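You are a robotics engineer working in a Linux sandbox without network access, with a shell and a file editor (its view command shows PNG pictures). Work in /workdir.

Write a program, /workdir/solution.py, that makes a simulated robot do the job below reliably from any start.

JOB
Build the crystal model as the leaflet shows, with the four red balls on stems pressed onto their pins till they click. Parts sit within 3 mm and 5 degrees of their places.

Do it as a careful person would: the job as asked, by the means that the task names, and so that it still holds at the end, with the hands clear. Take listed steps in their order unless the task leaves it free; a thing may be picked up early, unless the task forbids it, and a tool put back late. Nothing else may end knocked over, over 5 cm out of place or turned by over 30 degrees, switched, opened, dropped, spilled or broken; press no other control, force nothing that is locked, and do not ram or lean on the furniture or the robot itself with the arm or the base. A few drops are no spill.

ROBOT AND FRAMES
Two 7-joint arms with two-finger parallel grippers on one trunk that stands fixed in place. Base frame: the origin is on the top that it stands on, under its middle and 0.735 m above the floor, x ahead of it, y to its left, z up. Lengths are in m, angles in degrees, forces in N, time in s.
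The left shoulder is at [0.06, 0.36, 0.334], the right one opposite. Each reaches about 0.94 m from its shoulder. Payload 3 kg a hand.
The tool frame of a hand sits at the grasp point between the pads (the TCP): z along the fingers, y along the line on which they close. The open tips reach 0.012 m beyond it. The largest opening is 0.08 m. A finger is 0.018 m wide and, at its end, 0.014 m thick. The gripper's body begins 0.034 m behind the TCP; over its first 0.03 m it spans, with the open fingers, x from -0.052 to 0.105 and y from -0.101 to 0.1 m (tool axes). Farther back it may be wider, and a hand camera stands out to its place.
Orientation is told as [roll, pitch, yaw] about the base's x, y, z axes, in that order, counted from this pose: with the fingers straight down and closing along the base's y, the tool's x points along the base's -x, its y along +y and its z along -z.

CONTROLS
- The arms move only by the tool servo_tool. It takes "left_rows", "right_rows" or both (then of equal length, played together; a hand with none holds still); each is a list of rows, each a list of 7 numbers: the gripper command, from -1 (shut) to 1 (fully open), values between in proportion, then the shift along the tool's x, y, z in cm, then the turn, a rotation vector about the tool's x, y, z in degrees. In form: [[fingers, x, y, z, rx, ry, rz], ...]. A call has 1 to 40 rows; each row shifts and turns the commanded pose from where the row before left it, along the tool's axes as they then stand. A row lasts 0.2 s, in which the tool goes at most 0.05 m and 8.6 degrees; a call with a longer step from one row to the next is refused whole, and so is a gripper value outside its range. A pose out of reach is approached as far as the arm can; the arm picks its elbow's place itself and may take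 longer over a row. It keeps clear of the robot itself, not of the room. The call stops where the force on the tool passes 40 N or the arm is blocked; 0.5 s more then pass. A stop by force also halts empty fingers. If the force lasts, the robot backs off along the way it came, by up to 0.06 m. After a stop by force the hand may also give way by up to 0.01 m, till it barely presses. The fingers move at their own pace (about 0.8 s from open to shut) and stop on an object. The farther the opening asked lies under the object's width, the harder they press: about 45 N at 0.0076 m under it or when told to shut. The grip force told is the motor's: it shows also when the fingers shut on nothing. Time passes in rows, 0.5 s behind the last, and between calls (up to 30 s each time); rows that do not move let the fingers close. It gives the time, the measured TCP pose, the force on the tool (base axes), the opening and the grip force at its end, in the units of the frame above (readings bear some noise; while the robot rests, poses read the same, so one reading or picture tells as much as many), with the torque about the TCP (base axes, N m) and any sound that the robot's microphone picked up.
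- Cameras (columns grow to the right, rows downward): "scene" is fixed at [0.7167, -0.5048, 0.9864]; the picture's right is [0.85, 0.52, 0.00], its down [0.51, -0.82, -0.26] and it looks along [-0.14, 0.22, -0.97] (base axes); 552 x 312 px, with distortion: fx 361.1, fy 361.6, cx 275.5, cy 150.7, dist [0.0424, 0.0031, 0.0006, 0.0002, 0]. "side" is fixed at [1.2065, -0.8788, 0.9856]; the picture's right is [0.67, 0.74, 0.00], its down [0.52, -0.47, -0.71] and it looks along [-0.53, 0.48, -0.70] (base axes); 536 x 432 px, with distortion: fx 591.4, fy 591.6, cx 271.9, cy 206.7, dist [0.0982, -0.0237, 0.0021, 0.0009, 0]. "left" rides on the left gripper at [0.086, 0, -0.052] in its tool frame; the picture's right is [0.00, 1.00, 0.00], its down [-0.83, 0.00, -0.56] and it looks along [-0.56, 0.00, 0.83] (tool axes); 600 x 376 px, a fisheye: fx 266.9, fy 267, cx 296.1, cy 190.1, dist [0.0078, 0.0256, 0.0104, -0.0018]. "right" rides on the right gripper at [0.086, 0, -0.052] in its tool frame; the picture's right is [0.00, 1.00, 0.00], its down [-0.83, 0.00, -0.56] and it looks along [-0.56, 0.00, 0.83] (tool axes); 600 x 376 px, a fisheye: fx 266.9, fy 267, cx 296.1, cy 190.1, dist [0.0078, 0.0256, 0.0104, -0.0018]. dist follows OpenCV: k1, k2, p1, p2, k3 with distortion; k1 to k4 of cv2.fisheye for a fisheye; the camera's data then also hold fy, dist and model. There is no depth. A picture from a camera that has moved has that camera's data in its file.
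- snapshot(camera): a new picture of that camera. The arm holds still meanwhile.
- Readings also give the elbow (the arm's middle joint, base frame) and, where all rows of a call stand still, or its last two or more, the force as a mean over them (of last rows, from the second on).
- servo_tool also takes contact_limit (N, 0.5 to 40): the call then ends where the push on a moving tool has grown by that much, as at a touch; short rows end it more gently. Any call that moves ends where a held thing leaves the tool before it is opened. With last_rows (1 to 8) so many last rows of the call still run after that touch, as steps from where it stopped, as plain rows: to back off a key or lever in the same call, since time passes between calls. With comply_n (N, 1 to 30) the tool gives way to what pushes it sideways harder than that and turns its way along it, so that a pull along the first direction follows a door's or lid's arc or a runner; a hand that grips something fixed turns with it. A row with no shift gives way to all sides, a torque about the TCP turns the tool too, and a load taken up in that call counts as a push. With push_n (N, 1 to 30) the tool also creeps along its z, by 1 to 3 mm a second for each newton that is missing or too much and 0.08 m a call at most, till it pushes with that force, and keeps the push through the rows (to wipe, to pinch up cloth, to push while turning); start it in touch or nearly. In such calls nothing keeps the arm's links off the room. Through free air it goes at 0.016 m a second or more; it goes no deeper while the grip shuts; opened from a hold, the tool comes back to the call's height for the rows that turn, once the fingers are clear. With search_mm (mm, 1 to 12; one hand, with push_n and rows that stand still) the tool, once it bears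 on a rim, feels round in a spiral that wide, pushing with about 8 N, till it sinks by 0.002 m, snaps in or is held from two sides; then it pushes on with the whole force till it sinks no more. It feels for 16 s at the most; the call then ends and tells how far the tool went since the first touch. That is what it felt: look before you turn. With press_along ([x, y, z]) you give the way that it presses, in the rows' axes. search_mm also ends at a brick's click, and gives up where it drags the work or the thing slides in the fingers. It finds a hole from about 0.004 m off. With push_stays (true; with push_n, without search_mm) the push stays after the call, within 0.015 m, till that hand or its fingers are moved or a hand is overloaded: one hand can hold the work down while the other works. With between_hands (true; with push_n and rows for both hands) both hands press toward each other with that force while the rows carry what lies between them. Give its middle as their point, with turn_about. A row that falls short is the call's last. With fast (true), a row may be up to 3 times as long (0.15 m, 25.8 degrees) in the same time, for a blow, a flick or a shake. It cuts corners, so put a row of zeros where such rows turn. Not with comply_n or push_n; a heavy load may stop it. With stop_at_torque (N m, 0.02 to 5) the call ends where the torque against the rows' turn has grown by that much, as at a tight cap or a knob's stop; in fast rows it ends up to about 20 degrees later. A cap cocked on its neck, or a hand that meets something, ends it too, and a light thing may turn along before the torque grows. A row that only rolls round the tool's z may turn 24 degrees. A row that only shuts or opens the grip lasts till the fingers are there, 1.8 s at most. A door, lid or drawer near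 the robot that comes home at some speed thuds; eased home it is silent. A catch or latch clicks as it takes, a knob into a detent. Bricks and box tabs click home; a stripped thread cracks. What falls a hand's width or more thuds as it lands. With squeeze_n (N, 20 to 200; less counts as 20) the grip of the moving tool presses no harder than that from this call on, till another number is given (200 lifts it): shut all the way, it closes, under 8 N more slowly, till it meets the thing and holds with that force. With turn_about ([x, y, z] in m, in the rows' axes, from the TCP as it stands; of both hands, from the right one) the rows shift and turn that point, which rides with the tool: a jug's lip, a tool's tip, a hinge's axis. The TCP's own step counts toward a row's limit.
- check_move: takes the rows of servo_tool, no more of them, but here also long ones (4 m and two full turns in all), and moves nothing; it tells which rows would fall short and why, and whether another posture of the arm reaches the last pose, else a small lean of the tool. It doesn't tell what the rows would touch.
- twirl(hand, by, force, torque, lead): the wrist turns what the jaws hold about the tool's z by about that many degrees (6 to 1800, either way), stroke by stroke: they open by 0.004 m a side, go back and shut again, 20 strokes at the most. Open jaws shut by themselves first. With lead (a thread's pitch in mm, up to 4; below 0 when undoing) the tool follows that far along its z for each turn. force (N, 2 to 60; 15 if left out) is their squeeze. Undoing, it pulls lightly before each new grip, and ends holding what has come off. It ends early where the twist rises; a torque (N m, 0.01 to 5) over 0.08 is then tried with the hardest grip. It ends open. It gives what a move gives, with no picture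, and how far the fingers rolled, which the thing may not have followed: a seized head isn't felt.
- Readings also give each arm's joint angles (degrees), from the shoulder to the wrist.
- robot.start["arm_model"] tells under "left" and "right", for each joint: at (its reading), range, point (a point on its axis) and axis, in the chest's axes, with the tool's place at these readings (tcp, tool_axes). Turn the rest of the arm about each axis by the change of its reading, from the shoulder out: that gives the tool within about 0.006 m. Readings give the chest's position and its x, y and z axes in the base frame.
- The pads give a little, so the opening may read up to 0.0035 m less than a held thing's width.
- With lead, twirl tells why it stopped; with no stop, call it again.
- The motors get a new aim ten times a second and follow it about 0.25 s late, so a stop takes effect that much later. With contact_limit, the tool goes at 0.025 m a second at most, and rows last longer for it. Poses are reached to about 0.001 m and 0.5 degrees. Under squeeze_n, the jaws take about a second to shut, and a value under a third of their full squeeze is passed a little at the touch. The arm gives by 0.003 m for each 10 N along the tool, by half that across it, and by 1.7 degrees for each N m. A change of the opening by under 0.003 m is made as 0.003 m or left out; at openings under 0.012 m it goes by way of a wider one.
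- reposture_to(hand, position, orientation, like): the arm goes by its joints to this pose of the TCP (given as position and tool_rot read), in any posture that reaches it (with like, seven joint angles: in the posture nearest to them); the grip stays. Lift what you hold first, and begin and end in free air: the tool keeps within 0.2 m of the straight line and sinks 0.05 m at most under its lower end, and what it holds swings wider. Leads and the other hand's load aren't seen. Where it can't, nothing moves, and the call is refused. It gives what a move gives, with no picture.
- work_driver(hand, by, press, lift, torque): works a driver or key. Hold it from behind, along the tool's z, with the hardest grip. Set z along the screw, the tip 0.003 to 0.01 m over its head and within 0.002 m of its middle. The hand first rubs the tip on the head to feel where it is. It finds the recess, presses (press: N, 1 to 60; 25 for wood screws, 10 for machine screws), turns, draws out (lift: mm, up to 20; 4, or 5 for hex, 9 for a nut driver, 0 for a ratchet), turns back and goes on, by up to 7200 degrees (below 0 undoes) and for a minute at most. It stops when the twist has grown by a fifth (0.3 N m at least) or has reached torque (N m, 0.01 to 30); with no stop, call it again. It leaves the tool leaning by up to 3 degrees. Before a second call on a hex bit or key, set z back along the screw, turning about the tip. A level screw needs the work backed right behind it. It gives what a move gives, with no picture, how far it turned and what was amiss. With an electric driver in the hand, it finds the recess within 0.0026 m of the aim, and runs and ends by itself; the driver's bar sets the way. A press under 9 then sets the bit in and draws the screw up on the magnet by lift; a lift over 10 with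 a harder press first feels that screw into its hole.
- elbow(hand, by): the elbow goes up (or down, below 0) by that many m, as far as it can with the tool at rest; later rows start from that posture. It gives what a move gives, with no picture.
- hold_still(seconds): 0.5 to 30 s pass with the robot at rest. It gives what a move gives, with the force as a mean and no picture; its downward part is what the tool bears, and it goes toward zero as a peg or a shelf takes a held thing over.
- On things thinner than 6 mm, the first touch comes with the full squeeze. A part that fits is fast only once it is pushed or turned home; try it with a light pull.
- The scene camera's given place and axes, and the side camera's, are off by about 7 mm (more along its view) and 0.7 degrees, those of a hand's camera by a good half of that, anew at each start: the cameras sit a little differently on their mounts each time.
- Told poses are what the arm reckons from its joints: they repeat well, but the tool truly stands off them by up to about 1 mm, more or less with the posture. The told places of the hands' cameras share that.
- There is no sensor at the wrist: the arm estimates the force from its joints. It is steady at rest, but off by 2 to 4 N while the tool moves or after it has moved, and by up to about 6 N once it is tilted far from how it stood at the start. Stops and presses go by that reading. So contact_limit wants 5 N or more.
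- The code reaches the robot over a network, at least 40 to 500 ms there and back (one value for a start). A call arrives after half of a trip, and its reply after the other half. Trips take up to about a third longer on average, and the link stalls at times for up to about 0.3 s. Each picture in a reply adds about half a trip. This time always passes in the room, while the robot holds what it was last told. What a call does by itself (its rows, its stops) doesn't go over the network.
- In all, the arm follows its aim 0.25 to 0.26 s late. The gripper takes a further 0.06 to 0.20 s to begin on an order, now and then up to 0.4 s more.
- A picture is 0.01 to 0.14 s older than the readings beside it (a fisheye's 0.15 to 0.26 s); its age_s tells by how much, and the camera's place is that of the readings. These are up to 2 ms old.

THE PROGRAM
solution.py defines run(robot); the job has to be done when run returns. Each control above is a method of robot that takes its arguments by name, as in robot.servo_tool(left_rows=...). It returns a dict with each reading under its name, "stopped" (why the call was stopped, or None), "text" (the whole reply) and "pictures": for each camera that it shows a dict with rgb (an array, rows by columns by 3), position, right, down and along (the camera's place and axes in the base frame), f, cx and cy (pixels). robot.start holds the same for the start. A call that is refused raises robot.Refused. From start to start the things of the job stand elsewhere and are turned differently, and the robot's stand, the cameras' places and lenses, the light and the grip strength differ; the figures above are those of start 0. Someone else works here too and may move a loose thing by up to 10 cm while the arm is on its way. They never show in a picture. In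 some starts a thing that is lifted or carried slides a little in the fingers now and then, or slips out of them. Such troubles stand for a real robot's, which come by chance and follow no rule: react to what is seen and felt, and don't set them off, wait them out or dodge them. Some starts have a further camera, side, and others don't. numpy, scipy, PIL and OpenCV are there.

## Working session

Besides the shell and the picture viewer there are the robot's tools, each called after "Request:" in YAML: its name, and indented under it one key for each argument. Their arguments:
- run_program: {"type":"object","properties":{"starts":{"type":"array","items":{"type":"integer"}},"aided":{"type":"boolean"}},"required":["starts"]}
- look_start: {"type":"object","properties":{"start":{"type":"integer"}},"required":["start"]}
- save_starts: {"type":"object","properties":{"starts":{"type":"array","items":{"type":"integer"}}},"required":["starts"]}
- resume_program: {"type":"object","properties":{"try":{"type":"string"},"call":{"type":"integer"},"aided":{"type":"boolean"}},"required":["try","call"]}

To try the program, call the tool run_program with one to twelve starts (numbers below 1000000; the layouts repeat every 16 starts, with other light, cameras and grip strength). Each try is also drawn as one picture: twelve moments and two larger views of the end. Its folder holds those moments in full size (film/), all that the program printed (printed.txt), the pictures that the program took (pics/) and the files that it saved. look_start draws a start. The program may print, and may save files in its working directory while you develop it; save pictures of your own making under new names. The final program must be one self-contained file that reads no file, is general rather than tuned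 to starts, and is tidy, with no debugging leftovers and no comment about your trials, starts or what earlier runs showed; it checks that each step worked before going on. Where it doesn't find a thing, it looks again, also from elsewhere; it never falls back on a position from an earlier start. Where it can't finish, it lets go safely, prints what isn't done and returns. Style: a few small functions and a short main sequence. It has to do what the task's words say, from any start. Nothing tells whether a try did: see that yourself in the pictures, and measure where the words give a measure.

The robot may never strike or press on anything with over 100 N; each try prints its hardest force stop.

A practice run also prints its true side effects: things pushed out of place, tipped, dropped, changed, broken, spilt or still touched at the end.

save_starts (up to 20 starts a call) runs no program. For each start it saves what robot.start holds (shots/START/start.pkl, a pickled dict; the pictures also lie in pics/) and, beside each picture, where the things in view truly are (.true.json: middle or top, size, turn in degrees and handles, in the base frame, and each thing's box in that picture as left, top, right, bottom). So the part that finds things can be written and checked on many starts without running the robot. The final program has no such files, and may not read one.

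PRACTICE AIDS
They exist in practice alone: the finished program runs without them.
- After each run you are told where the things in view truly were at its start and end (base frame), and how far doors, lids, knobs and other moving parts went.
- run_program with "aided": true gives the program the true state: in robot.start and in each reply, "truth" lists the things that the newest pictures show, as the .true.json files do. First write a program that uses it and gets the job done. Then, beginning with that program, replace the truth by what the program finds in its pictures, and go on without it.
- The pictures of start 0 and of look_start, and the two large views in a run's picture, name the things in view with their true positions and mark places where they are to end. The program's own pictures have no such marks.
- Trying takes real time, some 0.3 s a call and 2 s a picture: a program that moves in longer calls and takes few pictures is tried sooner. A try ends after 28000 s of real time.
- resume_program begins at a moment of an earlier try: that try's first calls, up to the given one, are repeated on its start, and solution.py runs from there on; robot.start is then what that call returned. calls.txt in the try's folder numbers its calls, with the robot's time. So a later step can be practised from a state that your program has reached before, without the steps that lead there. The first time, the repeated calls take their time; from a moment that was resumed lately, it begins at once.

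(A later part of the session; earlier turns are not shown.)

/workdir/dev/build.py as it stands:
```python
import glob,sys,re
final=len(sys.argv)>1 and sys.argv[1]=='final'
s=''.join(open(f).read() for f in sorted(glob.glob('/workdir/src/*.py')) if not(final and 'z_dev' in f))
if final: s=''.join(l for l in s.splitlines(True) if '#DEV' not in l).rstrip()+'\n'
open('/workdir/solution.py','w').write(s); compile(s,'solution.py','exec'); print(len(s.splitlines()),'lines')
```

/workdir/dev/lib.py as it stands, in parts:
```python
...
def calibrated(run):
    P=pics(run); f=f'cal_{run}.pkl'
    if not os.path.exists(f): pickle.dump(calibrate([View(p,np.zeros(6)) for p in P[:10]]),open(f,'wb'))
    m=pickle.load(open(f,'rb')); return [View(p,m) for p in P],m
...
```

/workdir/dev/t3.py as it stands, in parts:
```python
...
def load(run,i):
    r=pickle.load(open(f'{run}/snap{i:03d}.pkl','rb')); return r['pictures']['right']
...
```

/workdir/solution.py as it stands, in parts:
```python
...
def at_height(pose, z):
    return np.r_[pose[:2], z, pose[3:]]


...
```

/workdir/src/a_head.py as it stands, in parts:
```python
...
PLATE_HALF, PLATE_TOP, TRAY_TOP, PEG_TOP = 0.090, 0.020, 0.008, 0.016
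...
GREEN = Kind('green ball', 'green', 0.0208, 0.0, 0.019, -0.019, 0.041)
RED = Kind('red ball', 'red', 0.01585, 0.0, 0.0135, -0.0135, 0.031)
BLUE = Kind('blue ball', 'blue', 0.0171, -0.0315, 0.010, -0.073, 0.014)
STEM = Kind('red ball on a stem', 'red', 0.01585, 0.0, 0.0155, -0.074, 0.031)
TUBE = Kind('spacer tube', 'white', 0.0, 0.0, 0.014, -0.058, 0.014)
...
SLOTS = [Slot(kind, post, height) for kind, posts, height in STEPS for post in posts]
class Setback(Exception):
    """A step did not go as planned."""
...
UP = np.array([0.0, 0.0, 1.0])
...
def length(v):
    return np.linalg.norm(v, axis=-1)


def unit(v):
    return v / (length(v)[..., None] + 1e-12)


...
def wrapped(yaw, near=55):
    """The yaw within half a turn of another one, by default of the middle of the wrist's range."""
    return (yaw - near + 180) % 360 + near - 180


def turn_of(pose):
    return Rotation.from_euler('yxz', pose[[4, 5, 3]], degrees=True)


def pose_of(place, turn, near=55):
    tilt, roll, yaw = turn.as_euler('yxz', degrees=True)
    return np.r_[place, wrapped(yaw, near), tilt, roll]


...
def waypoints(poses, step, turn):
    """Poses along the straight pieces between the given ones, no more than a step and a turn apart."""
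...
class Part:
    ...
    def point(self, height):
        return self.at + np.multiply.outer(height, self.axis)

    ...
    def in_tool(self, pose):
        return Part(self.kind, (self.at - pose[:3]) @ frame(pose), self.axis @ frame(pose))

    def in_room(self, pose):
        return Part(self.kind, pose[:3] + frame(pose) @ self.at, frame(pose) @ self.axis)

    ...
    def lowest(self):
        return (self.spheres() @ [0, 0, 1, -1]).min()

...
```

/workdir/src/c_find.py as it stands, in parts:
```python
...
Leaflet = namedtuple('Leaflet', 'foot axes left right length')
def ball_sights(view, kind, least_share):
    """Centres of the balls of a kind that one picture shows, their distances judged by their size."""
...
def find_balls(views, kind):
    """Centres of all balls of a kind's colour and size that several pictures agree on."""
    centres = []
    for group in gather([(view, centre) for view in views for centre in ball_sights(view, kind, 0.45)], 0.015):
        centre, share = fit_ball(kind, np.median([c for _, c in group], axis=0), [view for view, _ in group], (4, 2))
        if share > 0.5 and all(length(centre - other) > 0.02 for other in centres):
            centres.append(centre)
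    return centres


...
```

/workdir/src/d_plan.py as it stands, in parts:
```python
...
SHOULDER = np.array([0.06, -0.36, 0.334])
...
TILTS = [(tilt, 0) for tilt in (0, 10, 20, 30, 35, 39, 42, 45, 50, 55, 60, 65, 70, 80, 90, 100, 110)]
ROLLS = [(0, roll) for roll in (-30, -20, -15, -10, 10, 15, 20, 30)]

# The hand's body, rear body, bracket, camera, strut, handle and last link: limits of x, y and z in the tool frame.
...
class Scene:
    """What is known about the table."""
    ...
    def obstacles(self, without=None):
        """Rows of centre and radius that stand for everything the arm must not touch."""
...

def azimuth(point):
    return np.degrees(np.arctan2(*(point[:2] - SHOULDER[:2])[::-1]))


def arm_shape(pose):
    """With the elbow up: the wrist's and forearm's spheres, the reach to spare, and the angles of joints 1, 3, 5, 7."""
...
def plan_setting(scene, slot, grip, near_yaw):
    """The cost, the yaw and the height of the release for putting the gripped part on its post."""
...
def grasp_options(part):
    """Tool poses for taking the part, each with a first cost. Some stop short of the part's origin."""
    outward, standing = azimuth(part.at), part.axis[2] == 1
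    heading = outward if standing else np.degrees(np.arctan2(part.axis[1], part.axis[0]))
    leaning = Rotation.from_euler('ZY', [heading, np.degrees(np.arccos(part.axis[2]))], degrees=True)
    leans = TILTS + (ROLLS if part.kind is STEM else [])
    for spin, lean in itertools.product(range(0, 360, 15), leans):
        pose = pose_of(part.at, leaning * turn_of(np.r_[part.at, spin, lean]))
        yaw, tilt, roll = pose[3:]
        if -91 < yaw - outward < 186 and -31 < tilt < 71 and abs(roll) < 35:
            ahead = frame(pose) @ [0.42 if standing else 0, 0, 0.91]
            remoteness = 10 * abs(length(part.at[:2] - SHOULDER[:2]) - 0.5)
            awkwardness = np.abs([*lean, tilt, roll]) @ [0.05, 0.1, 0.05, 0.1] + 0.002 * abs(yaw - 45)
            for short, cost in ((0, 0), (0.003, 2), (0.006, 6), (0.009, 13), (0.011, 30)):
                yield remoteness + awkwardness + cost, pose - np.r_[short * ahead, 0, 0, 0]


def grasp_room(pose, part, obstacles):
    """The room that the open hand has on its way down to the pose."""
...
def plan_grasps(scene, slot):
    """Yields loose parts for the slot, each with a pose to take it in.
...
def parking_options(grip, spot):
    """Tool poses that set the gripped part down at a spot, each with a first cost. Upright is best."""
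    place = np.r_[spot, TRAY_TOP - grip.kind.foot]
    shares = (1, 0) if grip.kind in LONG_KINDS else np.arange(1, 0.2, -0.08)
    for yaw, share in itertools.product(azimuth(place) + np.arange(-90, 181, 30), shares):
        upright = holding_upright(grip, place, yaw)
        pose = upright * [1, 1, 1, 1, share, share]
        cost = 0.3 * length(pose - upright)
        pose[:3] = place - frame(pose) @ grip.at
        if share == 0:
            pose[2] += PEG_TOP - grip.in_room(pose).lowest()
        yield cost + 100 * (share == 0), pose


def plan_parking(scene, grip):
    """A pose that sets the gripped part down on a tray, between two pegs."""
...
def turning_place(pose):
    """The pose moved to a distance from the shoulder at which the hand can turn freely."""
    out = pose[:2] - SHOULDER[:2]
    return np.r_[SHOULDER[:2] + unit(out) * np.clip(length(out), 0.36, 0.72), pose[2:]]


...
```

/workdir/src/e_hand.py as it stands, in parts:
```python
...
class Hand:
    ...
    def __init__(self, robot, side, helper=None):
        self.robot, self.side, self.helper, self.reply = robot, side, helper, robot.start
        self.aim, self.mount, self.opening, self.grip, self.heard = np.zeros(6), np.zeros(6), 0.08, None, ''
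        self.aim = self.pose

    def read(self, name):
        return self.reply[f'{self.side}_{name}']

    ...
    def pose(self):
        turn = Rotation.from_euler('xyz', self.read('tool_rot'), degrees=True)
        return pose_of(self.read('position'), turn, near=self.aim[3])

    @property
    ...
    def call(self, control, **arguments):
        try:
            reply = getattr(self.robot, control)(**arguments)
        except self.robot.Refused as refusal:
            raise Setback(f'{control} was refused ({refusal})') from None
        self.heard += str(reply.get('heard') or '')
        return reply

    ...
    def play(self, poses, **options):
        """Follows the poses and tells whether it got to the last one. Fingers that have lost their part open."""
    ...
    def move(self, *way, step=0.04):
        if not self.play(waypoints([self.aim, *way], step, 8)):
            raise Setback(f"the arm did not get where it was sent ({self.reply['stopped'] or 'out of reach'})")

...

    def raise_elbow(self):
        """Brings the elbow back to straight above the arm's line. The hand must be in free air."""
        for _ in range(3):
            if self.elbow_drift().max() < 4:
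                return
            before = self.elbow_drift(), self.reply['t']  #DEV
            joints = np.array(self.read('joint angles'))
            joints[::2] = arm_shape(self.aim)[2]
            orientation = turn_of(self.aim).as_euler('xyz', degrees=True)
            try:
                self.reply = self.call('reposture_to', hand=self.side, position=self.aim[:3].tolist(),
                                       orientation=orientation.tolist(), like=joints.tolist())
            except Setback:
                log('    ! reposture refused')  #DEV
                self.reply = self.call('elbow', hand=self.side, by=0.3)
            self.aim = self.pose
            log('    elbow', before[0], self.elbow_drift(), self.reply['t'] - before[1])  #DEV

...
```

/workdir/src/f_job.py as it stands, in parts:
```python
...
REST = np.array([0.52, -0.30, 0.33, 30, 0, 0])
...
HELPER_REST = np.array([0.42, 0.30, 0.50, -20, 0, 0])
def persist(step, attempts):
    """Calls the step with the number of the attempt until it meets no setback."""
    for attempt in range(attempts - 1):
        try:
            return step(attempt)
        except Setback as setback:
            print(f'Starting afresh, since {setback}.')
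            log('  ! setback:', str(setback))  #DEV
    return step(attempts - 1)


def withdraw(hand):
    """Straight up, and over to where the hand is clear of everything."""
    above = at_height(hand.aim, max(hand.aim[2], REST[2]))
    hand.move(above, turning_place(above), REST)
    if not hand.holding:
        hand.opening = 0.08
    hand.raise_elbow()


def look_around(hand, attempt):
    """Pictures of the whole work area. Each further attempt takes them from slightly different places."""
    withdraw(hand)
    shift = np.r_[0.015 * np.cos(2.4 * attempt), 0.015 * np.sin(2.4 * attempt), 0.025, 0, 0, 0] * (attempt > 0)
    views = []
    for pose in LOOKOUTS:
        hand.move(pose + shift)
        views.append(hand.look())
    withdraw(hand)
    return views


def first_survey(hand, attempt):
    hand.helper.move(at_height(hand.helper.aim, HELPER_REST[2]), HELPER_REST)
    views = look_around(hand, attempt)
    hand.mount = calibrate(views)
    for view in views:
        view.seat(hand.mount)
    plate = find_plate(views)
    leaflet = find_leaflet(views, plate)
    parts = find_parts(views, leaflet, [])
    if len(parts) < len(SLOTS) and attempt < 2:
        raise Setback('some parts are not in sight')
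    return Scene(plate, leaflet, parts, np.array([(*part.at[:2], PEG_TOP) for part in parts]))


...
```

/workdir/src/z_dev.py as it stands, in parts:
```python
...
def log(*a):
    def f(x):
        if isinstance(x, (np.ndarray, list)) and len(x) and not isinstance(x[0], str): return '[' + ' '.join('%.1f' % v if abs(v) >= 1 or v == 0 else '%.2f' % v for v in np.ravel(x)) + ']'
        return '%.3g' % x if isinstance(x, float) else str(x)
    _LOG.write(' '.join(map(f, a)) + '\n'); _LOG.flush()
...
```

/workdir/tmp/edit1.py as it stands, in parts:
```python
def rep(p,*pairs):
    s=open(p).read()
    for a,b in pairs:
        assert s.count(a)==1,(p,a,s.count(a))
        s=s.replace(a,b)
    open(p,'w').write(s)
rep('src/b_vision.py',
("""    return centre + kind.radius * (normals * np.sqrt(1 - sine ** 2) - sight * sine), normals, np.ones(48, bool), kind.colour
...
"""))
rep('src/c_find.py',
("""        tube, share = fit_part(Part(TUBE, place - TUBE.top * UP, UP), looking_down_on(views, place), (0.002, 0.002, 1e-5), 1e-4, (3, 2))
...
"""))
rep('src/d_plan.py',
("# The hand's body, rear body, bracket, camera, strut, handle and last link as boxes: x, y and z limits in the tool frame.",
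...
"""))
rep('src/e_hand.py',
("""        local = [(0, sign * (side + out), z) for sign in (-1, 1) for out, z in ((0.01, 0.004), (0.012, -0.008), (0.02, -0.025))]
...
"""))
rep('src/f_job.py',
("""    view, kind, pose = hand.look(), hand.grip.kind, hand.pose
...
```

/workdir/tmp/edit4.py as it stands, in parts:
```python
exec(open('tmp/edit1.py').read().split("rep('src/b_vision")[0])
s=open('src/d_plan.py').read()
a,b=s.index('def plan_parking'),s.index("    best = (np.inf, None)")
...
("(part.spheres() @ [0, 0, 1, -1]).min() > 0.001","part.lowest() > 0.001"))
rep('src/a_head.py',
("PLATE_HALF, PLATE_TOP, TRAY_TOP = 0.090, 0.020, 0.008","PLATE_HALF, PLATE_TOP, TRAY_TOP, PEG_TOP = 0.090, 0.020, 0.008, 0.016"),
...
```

```bash
cd /workdir && cat > dev/t20.py <<'E'
exec(open('/workdir/dev/lib.py').read())
V,m=calibrated('017_start111')
V=V[:10]
for kind in (GREEN,RED,BLUE):
    for c in find_balls(V,kind): print(kind.name,np.round(c*1000))
for i,v in enumerate(V):
    print(i,[np.round(c*1000) for c in ball_sights(v,BLUE,0.45)])
cv2.imwrite('m.png',np.vstack([np.hstack([V[i].picture['rgb'][...,::-1] for i in r]) for r in ((0,1),(3,4))]))
E
python3 dev/t20.py; awk '/DROP/{n++} n>=3' runs/017_start108/log.txt | cut -c1-220 | tail -60
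```

```text
calib 97 14 [-1.2 0.16 -3.4] [-0.31 -0.13 0.09] 0.765
green ball [ 878. -284.   27.]
green ball [ 734. -300.   27.]
green ball [ 742. -371.   27.]
green ball [ 814. -363.   28.]
green ball [ 806. -292.   27.]
green ball [ 957. -348.   27.]
green ball [ 885. -355.   28.]
green ball [ 950. -276.   27.]
red ball [ 276. -286.   82.]
red ball [ 339. -289.   82.]
red ball [ 726. -228.   22.]
red ball [ 798. -220.   21.]
red ball [ 213. -282.   82.]
red ball [ 403. -293.   82.]
blue ball [ 304. -368.   50.]
blue ball [ 201. -387.  -27.]
0 [array([ 303., -367.,   50.])]
1 []
2 [array([ 301., -368.,   47.]), array([ 300., -368.,   47.])]
3 [array([ 304., -367.,   51.]), array([ 304., -367.,   50.])]
4 [array([ 304., -367.,   51.])]
5 [array([ 304., -368.,   50.])]
6 [array([ 214., -384.,  -17.]), array([ 224., -382.,  -11.])]
7 []
8 [array([ 245., -381.,    1.])]
9 [array([ 304., -367.,   51.])]
    elbow [68.6 38.7] [36.6 9.5] 2.3
    elbow [36.6 9.5] [1.5 0.31] 1.9
plate [551.0 -239.4] 0.0399 0.721
    filled 0.381
   green ball [878.2 -294.9 26.8] [-0.00 0.01 1.00]
   green ball [853.5 -362.6 26.7] [-0.00 0.01 1.00]
   green ball [945.9 -319.6 26.8] [-0.01 0.01 1.00]
   green ball [921.4 -387.4 26.6] [-0.01 0.01 1.00]
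     red 0.0428 0.8
   red ball on a stem [345.5 -184.0 12.5] [0.11 0.99 -0.05]
     red 1.22 0.149
   red ball [835.4 -202.5 20.9] [-0.00 -0.01 1.00]
   tube [371.0 -362.0 80.0] [2.7] 0.717
   tube [327.0 -341.0 80.0] [2.2] 0.794
   tube [239.0 -299.0 80.0] [1.8] 0.838
   tube [195.0 -278.0 80.0] [1.7] 0.762
   tube [500.0 -57.0 80.0] [0.80] 0.244
  ! survey 9 10 False
  ! setback: no red ball on a stem is where the hand can take it
    elbow [68.5 37.1] [27.4 6.4] 3.9
    elbow [27.4 6.4] [0.60 0.46] 1.6
plate [551.0 -239.4] 0.0185 0.74
    filled 0.257
   green ball [878.3 -294.9 26.7] [-0.01 -0.00 1.00]
   green ball [946.0 -319.6 26.4] [-0.01 0.01 1.00]
   green ball [921.5 -387.4 26.5] [-0.01 0.01 1.00]
   green ball [853.4 -362.6 27.1] [-0.01 0.01 1.00]
     red 1.26 0.143
   red ball [835.3 -202.4 21.0] [-0.01 -0.01 1.00]
     red 0.00424 1
   red ball on a stem [346.0 -184.1 13.1] [0.11 0.99 -0.07]
   tube [371.0 -362.0 80.0] [2.7] 0.641
   tube [327.0 -341.0 80.0] [2.3] 0.831
   tube [239.0 -299.0 80.0] [2.0] 0.822
   tube [195.0 -278.0 80.0] [1.7] 0.738
   tube [470.0 -68.0 80.0] [0.71] 0.362
   tube [500.0 -57.0 80.0] [0.76] 0.233
   tube [469.0 -49.0 80.0] [0.76] 0.316
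  ! survey 9 10 False
  ! setback: no red ball on a stem is where the hand can take it
    elbow [68.4 37.3] [27.1 6.5] 4
    elbow [27.1 6.5] [0.90 0.43] 1.6
plate [551.0 -239.3] 0.0659 0.724
    filled 0.322
   green ball [878.8 -294.9 26.2] [-0.01 0.01 1.00]
   green ball [854.1 -362.5 25.8] [-0.00 -0.00 1.00]
   green ball [922.4 -387.5 25.3] [-0.01 0.00 1.00]
   green ball [947.1 -319.5 25.6] [-0.02 -0.00 1.00]
     red 0.946 0.12
   red ball [835.9 -202.2 20.0] [-0.00 0.01 1.00]
     red 0.0291 1
   red ball on a stem [346.0 -184.1 13.2] [0.10 0.99 -0.09]
   tube [371.0 -362.0 80.0] [2.8] 0.68
   tube [327.0 -341.0 80.0] [2.4] 0.833
   tube [239.0 -299.0 80.0] [2.0] 0.859
   tube [195.0 -278.0 80.0] [1.6] 0.694
   tube [500.0 -57.0 80.0] [0.76] 0.249
   tube [468.0 -49.0 80.0] [0.73] 0.317
  ! survey 9 10 False
real time 1.34e+03 cpu 216
```

```bash
cd /workdir && cat dev/t15.py; grep -n "leaflet\|DROP" runs/017_start108/log.txt | head; ls runs/017_start108/pics | tail -5
```

```text
exec(open('/workdir/dev/lib.py').read())
K={k.name:k for k in(GREEN,RED,BLUE,STEM,TUBE)}
for run in sys.argv[1:]:
    print('=====',run)
    P,L,pp=pickle.load(open(f'/workdir/runs/{run}/scene.pkl','rb'))
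    sc=Scene(P,Leaflet(*L),[Part(K[n],a,UP) for n,a in pp],np.array([(*a[:2],0.016) for n,a in pp]))
    for slot in SLOTS:
        _LOG=sys.stdout if slot.kind is TUBE else open('/dev/null','w')
        try: part,pose=next(plan_grasps(sc,slot))
        except StopIteration: print('NONE',slot); sc.built.append(slot); continue
        sc.loose=sc.loose_but(part); sc.built.append(slot)
7:leaflet 452 [0.61 -0.10 0.0] [-0.02 -0.87 0.50] -0.173 0.227 0.272
44:  ! DROP 0 [550.6 -237.8 140.4]
102:  ! DROP 2 [605.5 -183.3 147.2]
209:  ! DROP 7 [345.4 -261.8 142.1]
503_right.png
505_right.json
505_right.png
511_scene.json
511_scene.png
```

```bash
cd /workdir && cat > dev/t21.py <<'E'
exec(open('/workdir/dev/lib.py').read())
K={k.name:k for k in(GREEN,RED,BLUE,STEM,TUBE)}
run='017_start108'
P,L,pp=pickle.load(open(f'/workdir/runs/{run}/scene.pkl','rb'))
pegs=np.array([(*a[:2],0.016) for n,a in pp])
loose=[Part(TUBE,np.array([x,y,66])/1000,UP) for x,y in((371,-362),(327,-341),(239,-299),(195,-278))]
st=Part(STEM,np.array([345.5,-184,13])/1000,unit(np.array([.11,.99,-.06])))
sc=Scene(P,Leaflet(*L),loose+[st],pegs); sc.built=SLOTS[:9]
print(np.round(pegs*1000))
ob=sc.obstacles(st)
res=[]
for c,pose in grasp_options(st):
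    res.append((grasp_room(pose,st,ob),c,pose))
res.sort(key=lambda r:-r[0])
for r in res[:12]: print(round(r[0]*1000,1),round(r[1],1),np.round(r[2][:3]*1000,1),np.round(r[2][3:],1))
E
python3 dev/t21.py
```

```text
[[ 811. -270.   16.]
 [ 743. -245.   16.]
 [ 786. -338.   16.]
 [ 921. -387.   16.]
 [ 878. -295.   16.]
 [ 946. -320.   16.]
 [ 718. -313.   16.]
 [ 854. -362.   16.]
 [ 288. -234.   16.]
 [ 768. -178.   16.]
 [ 230. -207.   16.]
 [ 345. -262.   16.]
 [ 402. -289.   16.]
 [ 835. -202.   16.]
 [ 282. -320.   16.]
 [ 371. -363.   16.]
 [ 326. -341.   16.]
 [ 238. -299.   16.]
 [ 194. -278.   16.]]
```

View /workdir/runs/017_start108/pics/511_scene.png

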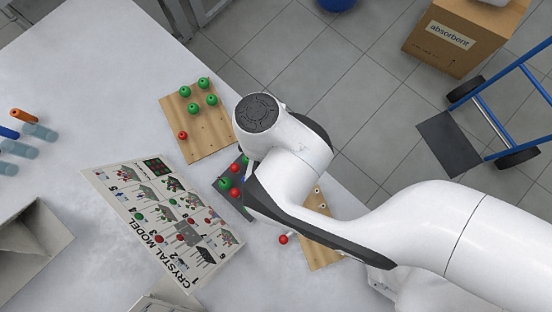

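```bash
cd /workdir && cat > tmp/edit20.py <<'E'
exec(open('tmp/edit1.py').read().split("rep('src/b_vision")[0])
rep('src/e_hand.py',
("""        self.aim, self.mount, self.opening, self.grip, self.heard = np.zeros(6), np.zeros(6), 0.08, None, ''
        self.aim = self.pose
""","""        self.aim, self.mount, self.opening, self.grip, self.heard = self.pose, np.zeros(6), 0.08, None, ''
"""),
("""        turn = Rotation.from_euler('xyz', self.read('tool_rot'), degrees=True)
        return pose_of(self.read('position'), turn, near=self.aim[3])
""","""        \"\"\"The measured pose. Its yaw counts the way that the joints are wound.\"\"\"
        turn, joints = Rotation.from_euler('xyz', self.read('tool_rot'), degrees=True), self.read('joint angles')
        return pose_of(self.read('position'), turn, near=joints[0] + joints[2] - joints[6])
"""),
("""    def raise_elbow(self):
""","""    def reposture(self, pose):
        \"\"\"Goes to the pose by the joints, in the posture that the plan reckons with. The way must be free.\"\"\"
        joints = np.array(self.read('joint angles'))
        joints[::2] = arm_shape(pose)[2]
        self.reply = self.call('reposture_to', hand=self.side, position=pose[:3].tolist(), like=joints.tolist(),
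                               orientation=turn_of(pose).as_euler('xyz', degrees=True).tolist())
        self.aim = self.pose

    def raise_elbow(self):
"""),
("""            joints = np.array(self.read('joint angles'))
            joints[::2] = arm_shape(self.aim)[2]
            orientation = turn_of(self.aim).as_euler('xyz', degrees=True)
            try:
                self.reply = self.call('reposture_to', hand=self.side, position=self.aim[:3].tolist(),
                                       orientation=orientation.tolist(), like=joints.tolist())
            except Setback:
                log('    ! reposture refused')  #DEV
                self.reply = self.call('elbow', hand=self.side, by=0.3)
            self.aim = self.pose
""","""            try:
                self.reposture(self.aim)
            except Setback:
                log('    ! reposture refused')  #DEV
                self.reply = self.call('elbow', hand=self.side, by=0.3)
"""))
rep('src/f_job.py',
("""    hand.move(above, turning_place(above), REST)
    if not hand.holding:
""","""    if not hand.play(waypoints([hand.aim, above, turning_place(above), REST], 0.04, 8)):
        if hand.aim[2] < REST[2] - 0.02:
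            raise Setback('the hand could not be lifted clear')
        log('  ! rest by joints')  #DEV
        hand.reposture(REST)
    if not hand.holding:
"""))
rep('src/c_find.py',
("""        if share > 0.5 and all(length(centre - other) > 0.02 for other in centres):
""","""        if share > 0.5 and centre[2] > 0.003 and all(length(centre - other) > 0.02 for other in centres):
"""))
rep('src/d_plan.py',
("""ROLLS = [(0, roll) for roll in (-30, -20, -15, -10, 10, 15, 20, 30)]
""","""STEM_LEANS = [(-90, 0)] + [(0, roll) for roll in (-30, -20, -15, -10, 10, 15, 20, 30)]
"""),
("(ROLLS if part.kind is STEM else [])","(STEM_LEANS if part.kind is STEM else [])"),
("""    outward, standing = azimuth(part.at), part.axis[2] == 1
    heading = outward if standing else np.degrees(np.arctan2(part.axis[1], part.axis[0]))
    leaning = Rotation.from_euler('ZY', [heading, np.degrees(np.arccos(part.axis[2]))], degrees=True)
""","""    outward, standing = azimuth(part.at), part.axis[2] == 1
    slant = np.degrees(np.arccos(part.axis[2]))
    leaning = Rotation.from_euler('ZY', [outward if standing else heading(part.axis), slant], degrees=True)
"""),
("""def azimuth(point):
    return np.degrees(np.arctan2(*(point[:2] - SHOULDER[:2])[::-1]))
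""","""def heading(way):
    return np.degrees(np.arctan2(way[1], way[0]))


def azimuth(point):
    return heading(point - SHOULDER)
"""),
("""    \"\"\"Tool poses that set the gripped part down at a spot, each with a first cost. Upright is best.\"\"\"
""","""    \"\"\"Tool poses that set the gripped part down at a spot, each with a first cost.

    Upright is best. A long part that can't be stood up is laid so that it can be taken again the right way round.
    \"\"\"
"""),
("""            pose[2] += PEG_TOP - grip.in_room(pose).lowest()
        yield cost + 100 * (share == 0), pose
""","""            laid = grip.in_room(pose)
            pose[2] += PEG_TOP - laid.lowest()
            cost = 100 + 0.1 * abs(wrapped(heading(-laid.axis) - azimuth(place)) - 55)
        yield cost, pose
"""))
E
python3 tmp/edit20.py && grep -n "azimuth(" src/*.py
```

```text
src/d_plan.py:62:def azimuth(point):
src/d_plan.py:69:    turns = np.radians(np.unique(np.clip(pose[3] - azimuth(pose) + np.arange(-120, 121, 2), -100, 196)))[:, None]
src/d_plan.py:83:    return sized(centres, ARM_SPHERES[:, 3]), spare, [azimuth(wrists[k]), 0, *np.degrees([twist, -turns[k, 0]])]
src/d_plan.py:143:    outward, standing = azimuth(part.at), part.axis[2] == 1
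src/d_plan.py:204:    for yaw, share in itertools.product(azimuth(place) + np.arange(-90, 181, 30), shares):
src/d_plan.py:212:            cost = 100 + 0.1 * abs(wrapped(heading(-laid.axis) - azimuth(place)) - 55)
```

```bash
cd /workdir && cat > tmp/edit21.py <<'E'
exec(open('tmp/edit1.py').read().split("rep('src/b_vision")[0])
rep('src/d_plan.py',("heading(point - SHOULDER)","heading(point[:3] - SHOULDER)"))
rep('src/f_job.py',
("""    \"\"\"Calls the step with the number of the attempt until it meets no setback.\"\"\"
    for attempt in range(attempts - 1):
        try:
            return step(attempt)
        except Setback as setback:
            print(f'Starting afresh, since {setback}.')
            log('  ! setback:', str(setback))  #DEV
    return step(attempts - 1)
""","""    \"\"\"Calls the step with the number of the attempt until it meets no setback and no fit that breaks down.\"\"\"
    for attempt in range(attempts):
        try:
            return step(attempt)
        except (Setback, ValueError) as setback:
            reason = str(setback)
            print(f'Setback: {reason}.')
            log('  ! setback:', type(setback).__name__, reason)  #DEV
    raise Setback(reason)
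"""))
E
python3 tmp/edit21.py; cat >> dev/t21.py <<'E'
t=time.time()
for part,pose in itertools.islice(plan_grasps(sc,SLOTS[9]),2):
    grip=part.in_tool(pose); print(grip, time.time()-t)
    sc2=Scene(P,Leaflet(*L),loose,pegs); sc2.built=SLOTS[:9]
    print(plan_setting(sc2,SLOTS[9],grip,45))
    pk=plan_parking(sc2,grip); laid=grip.in_room(pk); laid.at[2]=0.021; sc2.loose=loose+[laid]
    next(plan_grasps(sc2,SLOTS[9]))
E
python3 dev/t21.py | tail -22; python3 dev/t20.py | grep blue
```

```text
13.4 36.4 [ 345.6 -183.4   23. ] [83.7  3.4  0. ]
11.6 19.4 [ 345.6 -183.5   21.2] [83.7  3.4  0. ]
8.9 12.4 [ 345.5 -183.7   18.5] [83.7  3.4  0. ]
6.1 8.4 [ 345.5 -183.8   15.7] [83.7  3.4  0. ]
3.5 37.9 [ 348.1 -183.7   22.7] [82.7  3.6 15. ]
3.5 37.9 [ 343.  -183.1   22.7] [ 84.6   3.6 -15. ]
3.4 6.4 [ 345.5 -184.    13. ] [83.7  3.4  0. ]
1.8 20.9 [ 347.7 -183.8   20.9] [82.7  3.6 15. ]
1.8 20.9 [ 343.4 -183.3   20.9] [ 84.6   3.6 -15. ]
-0.9 13.9 [ 346.9 -183.8   18.3] [82.7  3.6 15. ]
-0.9 13.9 [ 344.1 -183.5   18.3] [ 84.6   3.6 -15. ]
-3.5 9.9 [ 346.2 -183.9   15.6] [82.7  3.6 15. ]
  plan red ball on a stem [345.5 -184.0 13.0] [83.7 3.4 0.0] short 2.73 cost 50.8 room 6.15 [0.11 0.99 -0.06]
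Part(kind=Kind(name='red ball on a stem', colour='red', radius=0.01585, centre=0.0, top=0.0155, foot=-0.074, width=0.031), at=array([ 0.     , -0.     ,  0.00273]), axis=array([-1.,  0.,  0.])) 0.16435027122497559
(inf, 0.0, 0.0)
  ! parking 110 [730.6 -279.3 34.6] [-83.1 -0.0 0.0] [0.12 -0.99 -0.00]
  plan red ball on a stem [730.6 -279.3 21.0] [96.9 -0.00 0.00] short 2.73 cost 12.2 room 6.61 [0.12 -0.99 -0.00]
  plan red ball on a stem [345.5 -184.0 13.0] [83.7 3.4 0.0] short 5.46 cost 52.6 room 8.87 [0.11 0.99 -0.06]
Part(kind=Kind(name='red ball on a stem', colour='red', radius=0.01585, centre=0.0, top=0.0155, foot=-0.074, width=0.031), at=array([-0.     ,  0.     ,  0.00546]), axis=array([-1.,  0.,  0.])) 0.8289735317230225
(inf, 0.0, 0.0)
  ! parking 110 [730.6 -279.3 37.3] [-83.1 -0.0 0.0] [0.12 -0.99 -0.00]
  plan red ball on a stem [730.6 -279.3 21.0] [96.9 -0.00 0.00] short 2.73 cost 12.2 room 6.61 [0.12 -0.99 -0.00]
blue ball [ 304. -368.   50.]<string>:860: UserWarning: Gimbal lock detected. Setting third angle to zero since it is not possible to uniquely determine all angles.
```

```bash
cd /workdir && cat > tmp/edit22.py <<'E'
exec(open('tmp/edit1.py').read().split("rep('src/b_vision")[0])
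rep('src/a_head.py',
("""    tilt, roll, yaw = turn.as_euler('yxz', degrees=True)
""","""    x, y, z = turn.as_matrix().T
    yaw, tilt, roll = np.degrees(np.arctan2([-y[0], -x[2], y[2]], [y[1], z[2], length(y[:2])]))
"""))
E
python3 tmp/edit22.py; cat > tmp/chk.py <<'E'
exec(open('/workdir/dev/lib.py').read())
r=np.random.default_rng(0)
for _ in range(2000):
    p=np.r_[0,0,0,r.uniform(-120,230),r.uniform(-110,110),r.uniform(-80,80)]
    assert np.allclose(pose_of(p[:3],turn_of(p)),p),p
print('ok')
E
python3 tmp/chk.py && python3 dev/t21.py | tail -3 && python3 dev/build.py && cat dev/slip_test.py >> solution.py
```

```text
ok
(inf, 0.0, 0.0)
  ! parking 110 [730.6 -279.3 37.3] [-83.1 -0.0 0.0] [0.12 -0.99 -0.00]
  plan red ball on a stem [730.6 -279.3 21.0] [96.9 -0.00 0.00] short 2.73 cost 12.2 room 6.61 [0.12 -0.99 -0.00]
1371 lines
```

Request:
run_program:
  starts: [108,110,111,103]

```text
start 108: the program ran to its end; ended at 934 s after 463 calls; force stops 0; side effects: none; picture: runs/018_start108/film.png
truly, at the start (base frame, m): strontium ball middle [0.717, -0.313, 0.027], turned -20.0 degrees; spacer tube middle [0.193, -0.278, 0.044], turned -26.0 degrees; strontium ball middle [0.742, -0.246, 0.027], turned -20.0 degrees; strontium ball middle [0.785, -0.338, 0.027], turned -20.0 degrees; spacer tube middle [0.237, -0.3, 0.044], turned -26.0 degrees; strontium ball middle [0.809, -0.27, 0.027], turned -20.0 degrees; strontium ball middle [0.852, -0.363, 0.027], turned -20.0 degrees; spacer tube middle [0.325, -0.342, 0.044], turned -26.0 degrees; strontium ball middle [0.877, -0.295, 0.027], turned -20.0 degrees; strontium ball middle [0.92, -0.387, 0.027], turned -20.0 degrees; spacer tube middle [0.37, -0.363, 0.044],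 turned -26.0 degrees; strontium ball middle [0.945, -0.319, 0.027], turned -20.0 degrees; oxygen ball middle [0.766, -0.178, 0.022], turned -20.0 degrees; oxygen ball middle [0.834, -0.203, 0.022], turned -20.0 degrees; titanium ball middle [0.281, -0.321, 0.049], turned -26.0 degrees; oxygen stem middle [0.23, -0.207, 0.053], turned 64.0 degrees
truly, at the end (base frame, m): strontium ball middle [0.496, -0.185, 0.041], turned 5.0 degrees; spacer tube middle [0.193, -0.278, 0.044], turned -26.0 degrees; strontium ball middle [0.605, -0.185, 0.041], turned 15.0 degrees; strontium ball middle [0.496, -0.295, 0.041], turned 8.0 degrees; spacer tube middle [0.237, -0.3, 0.044], turned -26.0 degrees; strontium ball middle [0.605, -0.295, 0.041], turned 4.0 degrees; strontium ball middle [0.852, -0.363, 0.027], turned -20.0 degrees; spacer tube middle [0.325, -0.342, 0.044], turned -26.0 degrees; strontium ball middle [0.877, -0.295, 0.027], turned -20.0 degrees; strontium ball middle [0.92, -0.387, 0.027], turned -20.0 degrees; spacer tube middle [0.37, -0.363, 0.044], turned -26.0 degrees; strontium ball middle [0.945, -0.319, 0.027], turned -20.0 degrees; oxygen ball middle [0.551, -0.24, 0.041], turned 12.0 degrees; oxygen ball middle [0.834, -0.203, 0.022], turned -20.0 degrees; titanium ball middle [0.551, -0.24, 0.096], turned -19.0 degrees; oxygen stem middle [0.605, -0.24, 0.067], turned 23.0 degrees
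Setback: the red ball is not in the fingers.
Setback: the green ball is not in the fingers.
Setback: the red ball on a stem is not in the fingers.
Setback: no red ball on a stem is where the hand can take it.
Setback: no red ball on a stem is where the hand can take it.
Setback: no red ball on a stem is where the hand can take it.
Setback: no red ball on a stem is where the hand can take it.
Setback: no red ball on a stem is where the hand can take it.
Setback: no red ball on a stem is where the hand can take it.
Setback: no red ball on a stem is where the hand can take it.
Setback: no red ball on a stem is where the hand can take it.
Not done, since no red ball on a stem is where the hand can take it. Still to go on: red ball on a stem, spacer tube, spacer tube, spacer tube, spacer tube, red ball, green ball, green ball, green ball, green ball

start 110: the program ran to its end; ended at 865 s after 422 calls; force stops 0; side effects: none; picture: runs/018_start110/film.png
truly, at the start (base frame, m): strontium ball middle [0.742, -0.362, 0.027], turned 19.0 degrees; spacer tube middle [0.219, -0.251, 0.044], turned 5.0 degrees; strontium ball middle [0.718, -0.294, 0.027], turned 19.0 degrees; strontium ball middle [0.81, -0.338, 0.027], turned 19.0 degrees; spacer tube middle [0.268, -0.247, 0.044], turned 5.0 degrees; strontium ball middle [0.786, -0.27, 0.027], turned 19.0 degrees; strontium ball middle [0.878, -0.314, 0.027], turned 19.0 degrees; spacer tube middle [0.366, -0.239, 0.044], turned 5.0 degrees; strontium ball middle [0.854, -0.246, 0.027], turned 19.0 degrees; strontium ball middle [0.946, -0.29, 0.027], turned 19.0 degrees; spacer tube middle [0.415, -0.234, 0.044], turned 5.0 degrees; strontium ball middle [0.922, -0.222, 0.027],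 turned 19.0 degrees; oxygen ball middle [0.694, -0.226, 0.022], turned 19.0 degrees; oxygen ball middle [0.762, -0.202, 0.022], turned 19.0 degrees; titanium ball middle [0.317, -0.243, 0.049], turned 5.0 degrees; oxygen stem middle [0.216, -0.171, 0.053], turned 95.0 degrees
truly, at the end (base frame, m): strontium ball middle [0.605, -0.185, 0.041], turned 34.0 degrees; spacer tube middle [0.219, -0.251, 0.044], turned 5.0 degrees; strontium ball middle [0.495, -0.184, 0.041], turned 13.0 degrees; strontium ball middle [0.605, -0.294, 0.041], turned 31.0 degrees; spacer tube middle [0.268, -0.247, 0.044], turned 5.0 degrees; strontium ball middle [0.495, -0.295, 0.041], turned 27.0 degrees; strontium ball middle [0.878, -0.314, 0.027], turned 19.0 degrees; spacer tube middle [0.366, -0.239, 0.044], turned 5.0 degrees; strontium ball middle [0.854, -0.246, 0.027], turned 19.0 degrees; strontium ball middle [0.946, -0.29, 0.027], turned 19.0 degrees; spacer tube middle [0.415, -0.234, 0.044], turned 5.0 degrees; strontium ball middle [0.922, -0.222, 0.027], turned 19.0 degrees; oxygen ball middle [0.549, -0.24, 0.041], turned -5.0 degrees; oxygen ball middle [0.762, -0.202, 0.022], turned 19.0 degrees; titanium ball middle [0.55, -0.24, 0.096], turned 40.0 degrees; oxygen stem middle [0.403, -0.196, 0.053], turned 153.0 degrees
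Setback: the red ball is not in the fingers.
Setback: the green ball is not in the fingers.
Setback: the red ball on a stem is not in the fingers.
Setback: the arm did not get where it was sent (out of reach).
Setback: the arm did not get where it was sent (out of reach).
Setback: the arm did not get where it was sent (out of reach).
Setback: the arm did not get where it was sent (out of reach).
Setback: the arm did not get where it was sent (out of reach).
Setback: the arm did not get where it was sent (out of reach).
Setback: the arm did not get where it was sent (out of reach).
Setback: the arm did not get where it was sent (out of reach).
Not done, since the arm did not get where it was sent (out of reach). Still to go on: red ball on a stem, spacer tube, spacer tube, spacer tube, spacer tube, red ball, green ball, green ball, green ball, green ball

start 111: the program ran to its end; ended at 853 s after 372 calls; force stops 0; side effects: none; picture: runs/018_start111/film.png
truly, at the start (base frame, m): strontium ball middle [0.741, -0.37, 0.027], turned 6.0 degrees; spacer tube middle [0.205, -0.361, 0.044], turned -3.0 degrees; strontium ball middle [0.733, -0.298, 0.027], turned 6.0 degrees; strontium ball middle [0.813, -0.362, 0.027], turned 6.0 degrees; spacer tube middle [0.254, -0.364, 0.044], turned -3.0 degrees; strontium ball middle [0.805, -0.29, 0.027], turned 6.0 degrees; strontium ball middle [0.884, -0.354, 0.027], turned 6.0 degrees; spacer tube middle [0.352, -0.369, 0.044], turned -3.0 degrees; strontium ball middle [0.876, -0.283, 0.027], turned 6.0 degrees; strontium ball middle [0.956, -0.346, 0.027], turned 6.0 degrees; spacer tube middle [0.401, -0.372, 0.044], turned -3.0 degrees; strontium ball middle [0.948, -0.275, 0.027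], turned 6.0 degrees; oxygen ball middle [0.725, -0.227, 0.022], turned 6.0 degrees; oxygen ball middle [0.797, -0.219, 0.022], turned 6.0 degrees; titanium ball middle [0.303, -0.366, 0.049], turned -3.0 degrees; oxygen stem middle [0.212, -0.282, 0.053], turned 87.0 degrees
truly, at the end (base frame, m): strontium ball middle [0.605, -0.185, 0.041], turned 23.0 degrees; spacer tube middle [0.205, -0.361, 0.044], turned -3.0 degrees; strontium ball middle [0.496, -0.185, 0.041], turned 16.0 degrees; strontium ball middle [0.605, -0.295, 0.041], turned 22.0 degrees; spacer tube middle [0.254, -0.364, 0.044], turned -3.0 degrees; strontium ball middle [0.495, -0.295, 0.041], turned 16.0 degrees; strontium ball middle [0.884, -0.354, 0.027], turned 6.0 degrees; spacer tube middle [0.352, -0.369, 0.044], turned -3.0 degrees; strontium ball middle [0.876, -0.283, 0.027], turned 6.0 degrees; strontium ball middle [0.956, -0.346, 0.027], turned 6.0 degrees; spacer tube middle [0.401, -0.372, 0.044], turned -3.0 degrees; strontium ball middle [0.948, -0.275, 0.027], turned 6.0 degrees; oxygen ball middle [0.55, -0.239, 0.041], turned 38.0 degrees; oxygen ball middle [0.797, -0.219, 0.022], turned 6.0 degrees; titanium ball middle [0.551, -0.239, 0.096], turned 9.0 degrees; oxygen stem middle [0.212, -0.282, 0.053], turned 87.0 degrees
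Setback: the red ball is not in the fingers.
Setback: the green ball is not in the fingers.
Setback: the arm did not get where it was sent (out of reach).
Setback: the arm did not get where it was sent (out of reach).
Setback: the arm did not get where it was sent (out of reach).
Setback: the arm did not get where it was sent (out of reach).
Setback: the arm did not get where it was sent (out of reach).
Setback: the arm did not get where it was sent (out of reach).
Setback: the arm did not get where it was sent (out of reach).
Setback: the arm did not get where it was sent (out of reach).
Not done, since the arm did not get where it was sent (out of reach). Still to go on: red ball on a stem, red ball on a stem, spacer tube, spacer tube, spacer tube, spacer tube, red ball, green ball, green ball, green ball, green ball

start 103: the program ran to its end; ended at 1060 s after 531 calls; force stops 0; side effects: none; picture: runs/018_start103/film.png
truly, at the start (base frame, m): strontium ball middle [0.72, -0.294, 0.027], turned -2.0 degrees; spacer tube middle [0.168, -0.322, 0.044], turned -6.0 degrees; strontium ball middle [0.723, -0.222, 0.027], turned -2.0 degrees; strontium ball middle [0.792, -0.296, 0.027], turned -2.0 degrees; spacer tube middle [0.217, -0.326, 0.044], turned -6.0 degrees; strontium ball middle [0.795, -0.224, 0.027], turned -2.0 degrees; strontium ball middle [0.864, -0.298, 0.027], turned -2.0 degrees; spacer tube middle [0.315, -0.336, 0.044], turned -6.0 degrees; strontium ball middle [0.867, -0.226, 0.027], turned -2.0 degrees; strontium ball middle [0.936, -0.301, 0.027], turned -2.0 degrees; spacer tube middle [0.363, -0.34, 0.044], turned -6.0 degrees; strontium ball middle [0.939, -0.229, 0.027], turned -2.0 degrees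; oxygen ball middle [0.725, -0.15, 0.022], turned -2.0 degrees; oxygen ball middle [0.797, -0.152, 0.022], turned -2.0 degrees; titanium ball middle [0.266, -0.331, 0.049], turned -6.0 degrees; oxygen stem middle [0.179, -0.242, 0.053], turned 84.0 degrees
truly, at the end (base frame, m): strontium ball middle [0.495, -0.185, 0.041], turned 5.0 degrees; spacer tube middle [0.605, -0.294, 0.096], turned 30.0 degrees; strontium ball middle [0.605, -0.185, 0.041], turned 16.0 degrees; strontium ball middle [0.495, -0.294, 0.041], turned 6.0 degrees; spacer tube middle [0.496, -0.295, 0.096], turned -15.0 degrees; strontium ball middle [0.606, -0.294, 0.041], turned 17.0 degrees; strontium ball middle [0.864, -0.298, 0.027], turned -2.0 degrees; spacer tube middle [0.605, -0.185, 0.096], turned 17.0 degrees; strontium ball middle [0.867, -0.226, 0.027], turned -2.0 degrees; strontium ball middle [0.936, -0.301, 0.027], turned -2.0 degrees; spacer tube middle [0.495, -0.185, 0.096], turned 34.0 degrees; strontium ball middle [0.939, -0.229, 0.027], turned -2.0 degrees; oxygen ball middle [0.55, -0.239, 0.041], turned 11.0 degrees; oxygen ball middle [0.797, -0.152, 0.022], turned -2.0 degrees; titanium ball middle [0.551, -0.24, 0.096], turned 59.0 degrees; oxygen stem middle [0.55, -0.295, 0.067], turned -36.0 degrees
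Setback: the red ball is not in the fingers.
Setback: the green ball is not in the fingers.
Setback: the red ball on a stem is not in the fingers.
Setback: the red ball on a stem has to be gripped another way.
Setback: the spacer tube is not in the fingers.
Setback: the arm did not get where it was sent (out of reach).
Setback: the arm did not get where it was sent (out of reach).
Setback: the arm did not get where it was sent (out of reach).
Setback: the arm did not get where it was sent (out of reach).
Setback: the arm did not get where it was sent (out of reach).
```

```bash
cd /workdir && for s in 111 110 103; do echo == $s; grep -B8 -m2 "did not get" runs/018_start$s/log.txt | cut -c1-260 | grep -v "ball \[\|tube \[" ; done; grep "stem \[" runs/018_start108/log.txt | tail -2
```

```text
== 111
    down to 110 of 96 [-0.40 1.6 -3.5]
    grip [-0.68 0.28 -0.13] axis [0.0 0.0 0.0] share 0.958 gap 29.1
      #31 grip
    plate [0.08 0.08] 0.0438 share 0.847
    miss [-1.8 0.02 1.0] [-0.02 -0.00 -0.06]
    move [604.3 -240.2 97.4] [-0.10 50.0 0.00] miss [-0.24 0.08 13.1] [0.02 0.00 0.06] stopped in row 4 (right hand): the force on the tool changed None [0.50 -0.90 -4.5] [13.7 50.9 -6.0 75.3 11.0 103.8 5.5]
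    down to 110 of 96 [0.50 -0.90 -4.5]
    move [520.0 -25.0 500.0] [-100.0 -45.0 0.0] miss [0.10 -0.50 -0.60] [360.2 -0.00 -0.21] None None [-1.4 -1.0 1.5] [59.7 -3.7 -29.5 107.3 44.7 65.6 -85.2]
  ! setback: Setback the arm did not get where it was sent (out of reach)
    elbow [12.7 2.9] [0.10 0.09] 1.5
    move [708.9 -219.9 305.0] [90.0 34.0 0.0] miss [-153.1 -0.43 17.5] [0.17 0.10 -0.25] None None [1.4 1.2 -1.9] [-2.9 3.9 29.9 116.5 -32.6 79.2 -51.1]
  ! setback: Setback the arm did not get where it was sent (out of reach)
== 110
    down to 107 of 96 [3.4 -0.30 0.70]
    grip [0.17 0.10 -0.39] axis [0.00 0.0 0.00] share 0.896 gap 29
      #37 grip
    plate [0.26 0.00] -0.0171 share 0.887
    miss [-0.18 0.70 -0.18] [-0.04 0.10 0.06]
    move [550.0 -292.9 96.6] [-89.9 50.1 0.13] miss [-0.02 -0.00 11.0] [0.06 -0.10 0.00] stopped in row 4 (right hand): the force on the tool changed None [3.7 -1.3 0.30] [17.5 23.5 -24.0 130.1 70.8 65.2 30.3]
    down to 108 of 96 [3.7 -1.3 0.30]
    move [520.0 -25.0 500.0] [-100.0 -45.0 0.0] miss [-0.90 -0.40 0.40] [360.0 0.10 0.07] None None [2.5 -0.30 -0.90] [57.6 -3.8 -27.4 107.3 44.6 65.6 -85.5]
  ! setback: Setback the arm did not get where it was sent (out of reach)
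    elbow [19.3 4.4] [0.0 0.20] 1.6
    move [708.9 -219.9 305.0] [90.0 34.0 0.0] miss [-153.7 -0.23 17.9] [-0.20 0.0 0.00] None None [0.10 -1.5 -0.80] [-2.8 4.0 29.8 116.3 -32.3 79.6 -51.1]
  ! setback: Setback the arm did not get where it was sent (out of reach)
== 103
    down to 157 of 118 [0.70 -1.4 0.30]
    grip [0.17 0.99 3.3] axis [0.07 0.01 0.10] share 0.625 gap 13
      #52 grip
    plate [-0.02 0.11] -0.00916 share 0.971
    miss [-1.7 -1.2 -0.05] [-0.09 0.16 0.10]
    move [606.6 -294.5 120.7] [0.15 54.9 0.22] miss [1.2 0.68 27.4] [0.11 -0.06 -0.05] stopped in row 20 (right hand): the force on the tool change None [2.1 0.60 0.30] [-10.5 53.8 23.6 70.0 -8.5 113.8 14.0]
    down to 146 of 118 [2.1 0.60 0.30]
    move [520.0 -25.0 500.0] [-100.0 -45.0 0.0] miss [0.10 -0.20 0.10] [359.9 -0.10 -0.07] None None [0.30 -0.70 1.9] [53.5 -3.5 -23.7 107.2 45.2 66.0 -85.8]
  ! setback: Setback the arm did not get where it was sent (out of reach)
    elbow [18.7 4.1] [0.10 0.01] 1.4
    move [708.9 -219.9 305.0] [90.0 34.0 0.0] miss [-151.2 -0.43 18.2] [0.09 0.00 0.17] None None [0.60 -1.6 -0.10] [-1.3 4.3 28.3 115.8 -32.3 79.7 -51.5]
  ! setback: Setback the arm did not get where it was sent (out of reach)
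  plan red ball on a stem [230.7 -207.0 82.0] [41.9 50.0 -0.00] short 0 cost 10.5 room 47.4 
   red ball on a stem [622.6 -115.0 8.5] [0.83 0.48 -0.27]
```

```bash
cd /workdir && cat > tmp/edit23.py <<'E'
exec(open('tmp/edit1.py').read().split("rep('src/b_vision")[0])
rep('src/e_hand.py',
("""        \"\"\"The measured pose. Its yaw counts the way that the joints are wound.\"\"\"
""","""        \"\"\"The measured pose. Its yaw counts the way that the joints are wound; the left arm's are mirrored.\"\"\"
"""),
("""        return pose_of(self.read('position'), turn, near=joints[0] + joints[2] - joints[6])
""","""        wound = joints[0] + joints[2] - joints[6]
        return pose_of(self.read('position'), turn, near=wound if self.side == 'right' else -wound)
"""))
rep('src/f_job.py',
("""    hand.helper.move(at_height(hand.helper.aim, HELPER_REST[2]), HELPER_REST)
    views = look_around(hand, attempt)
""","""    views = look_around(hand, attempt)
"""),
("""Each further attempt takes them from slightly different places.\"\"\"
""","""Each further attempt takes them from slightly different places.\"\"\"
    hand.helper.move(at_height(hand.helper.aim, HELPER_REST[2]), HELPER_REST)
"""))
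E
python3 tmp/edit23.py; cat > tmp/chk2.py <<'E'
import re,glob,numpy as np
d=[]
for f in glob.glob('/workdir/runs/01[4-8]_*/log.txt'):
    for l in open(f):
        m=re.match(r'\s+move \[(.*?)\] \[(.*?)\] miss \[(.*?)\] \[(.*?)\].*\[(.*?)\]$',l.strip('\n'))
        if m:
            p,r,mp,mr,q=[np.array(x.split(),float) for x in m.groups()]
            if np.linalg.norm(mr)<5 and len(q)==7: d.append((q[0]+q[2]-q[6]-r[0],r[0],r[1]))
d=np.array(d); print(len(d),np.percentile(d[:,0],[0,1,50,99,100]))
E
python3 tmp/chk2.py; python3 dev/build.py && cat dev/slip_test.py >> solution.py
```

```text
634 [-83.    -11.834   1.7    62.867  65.   ]
1372 lines
```

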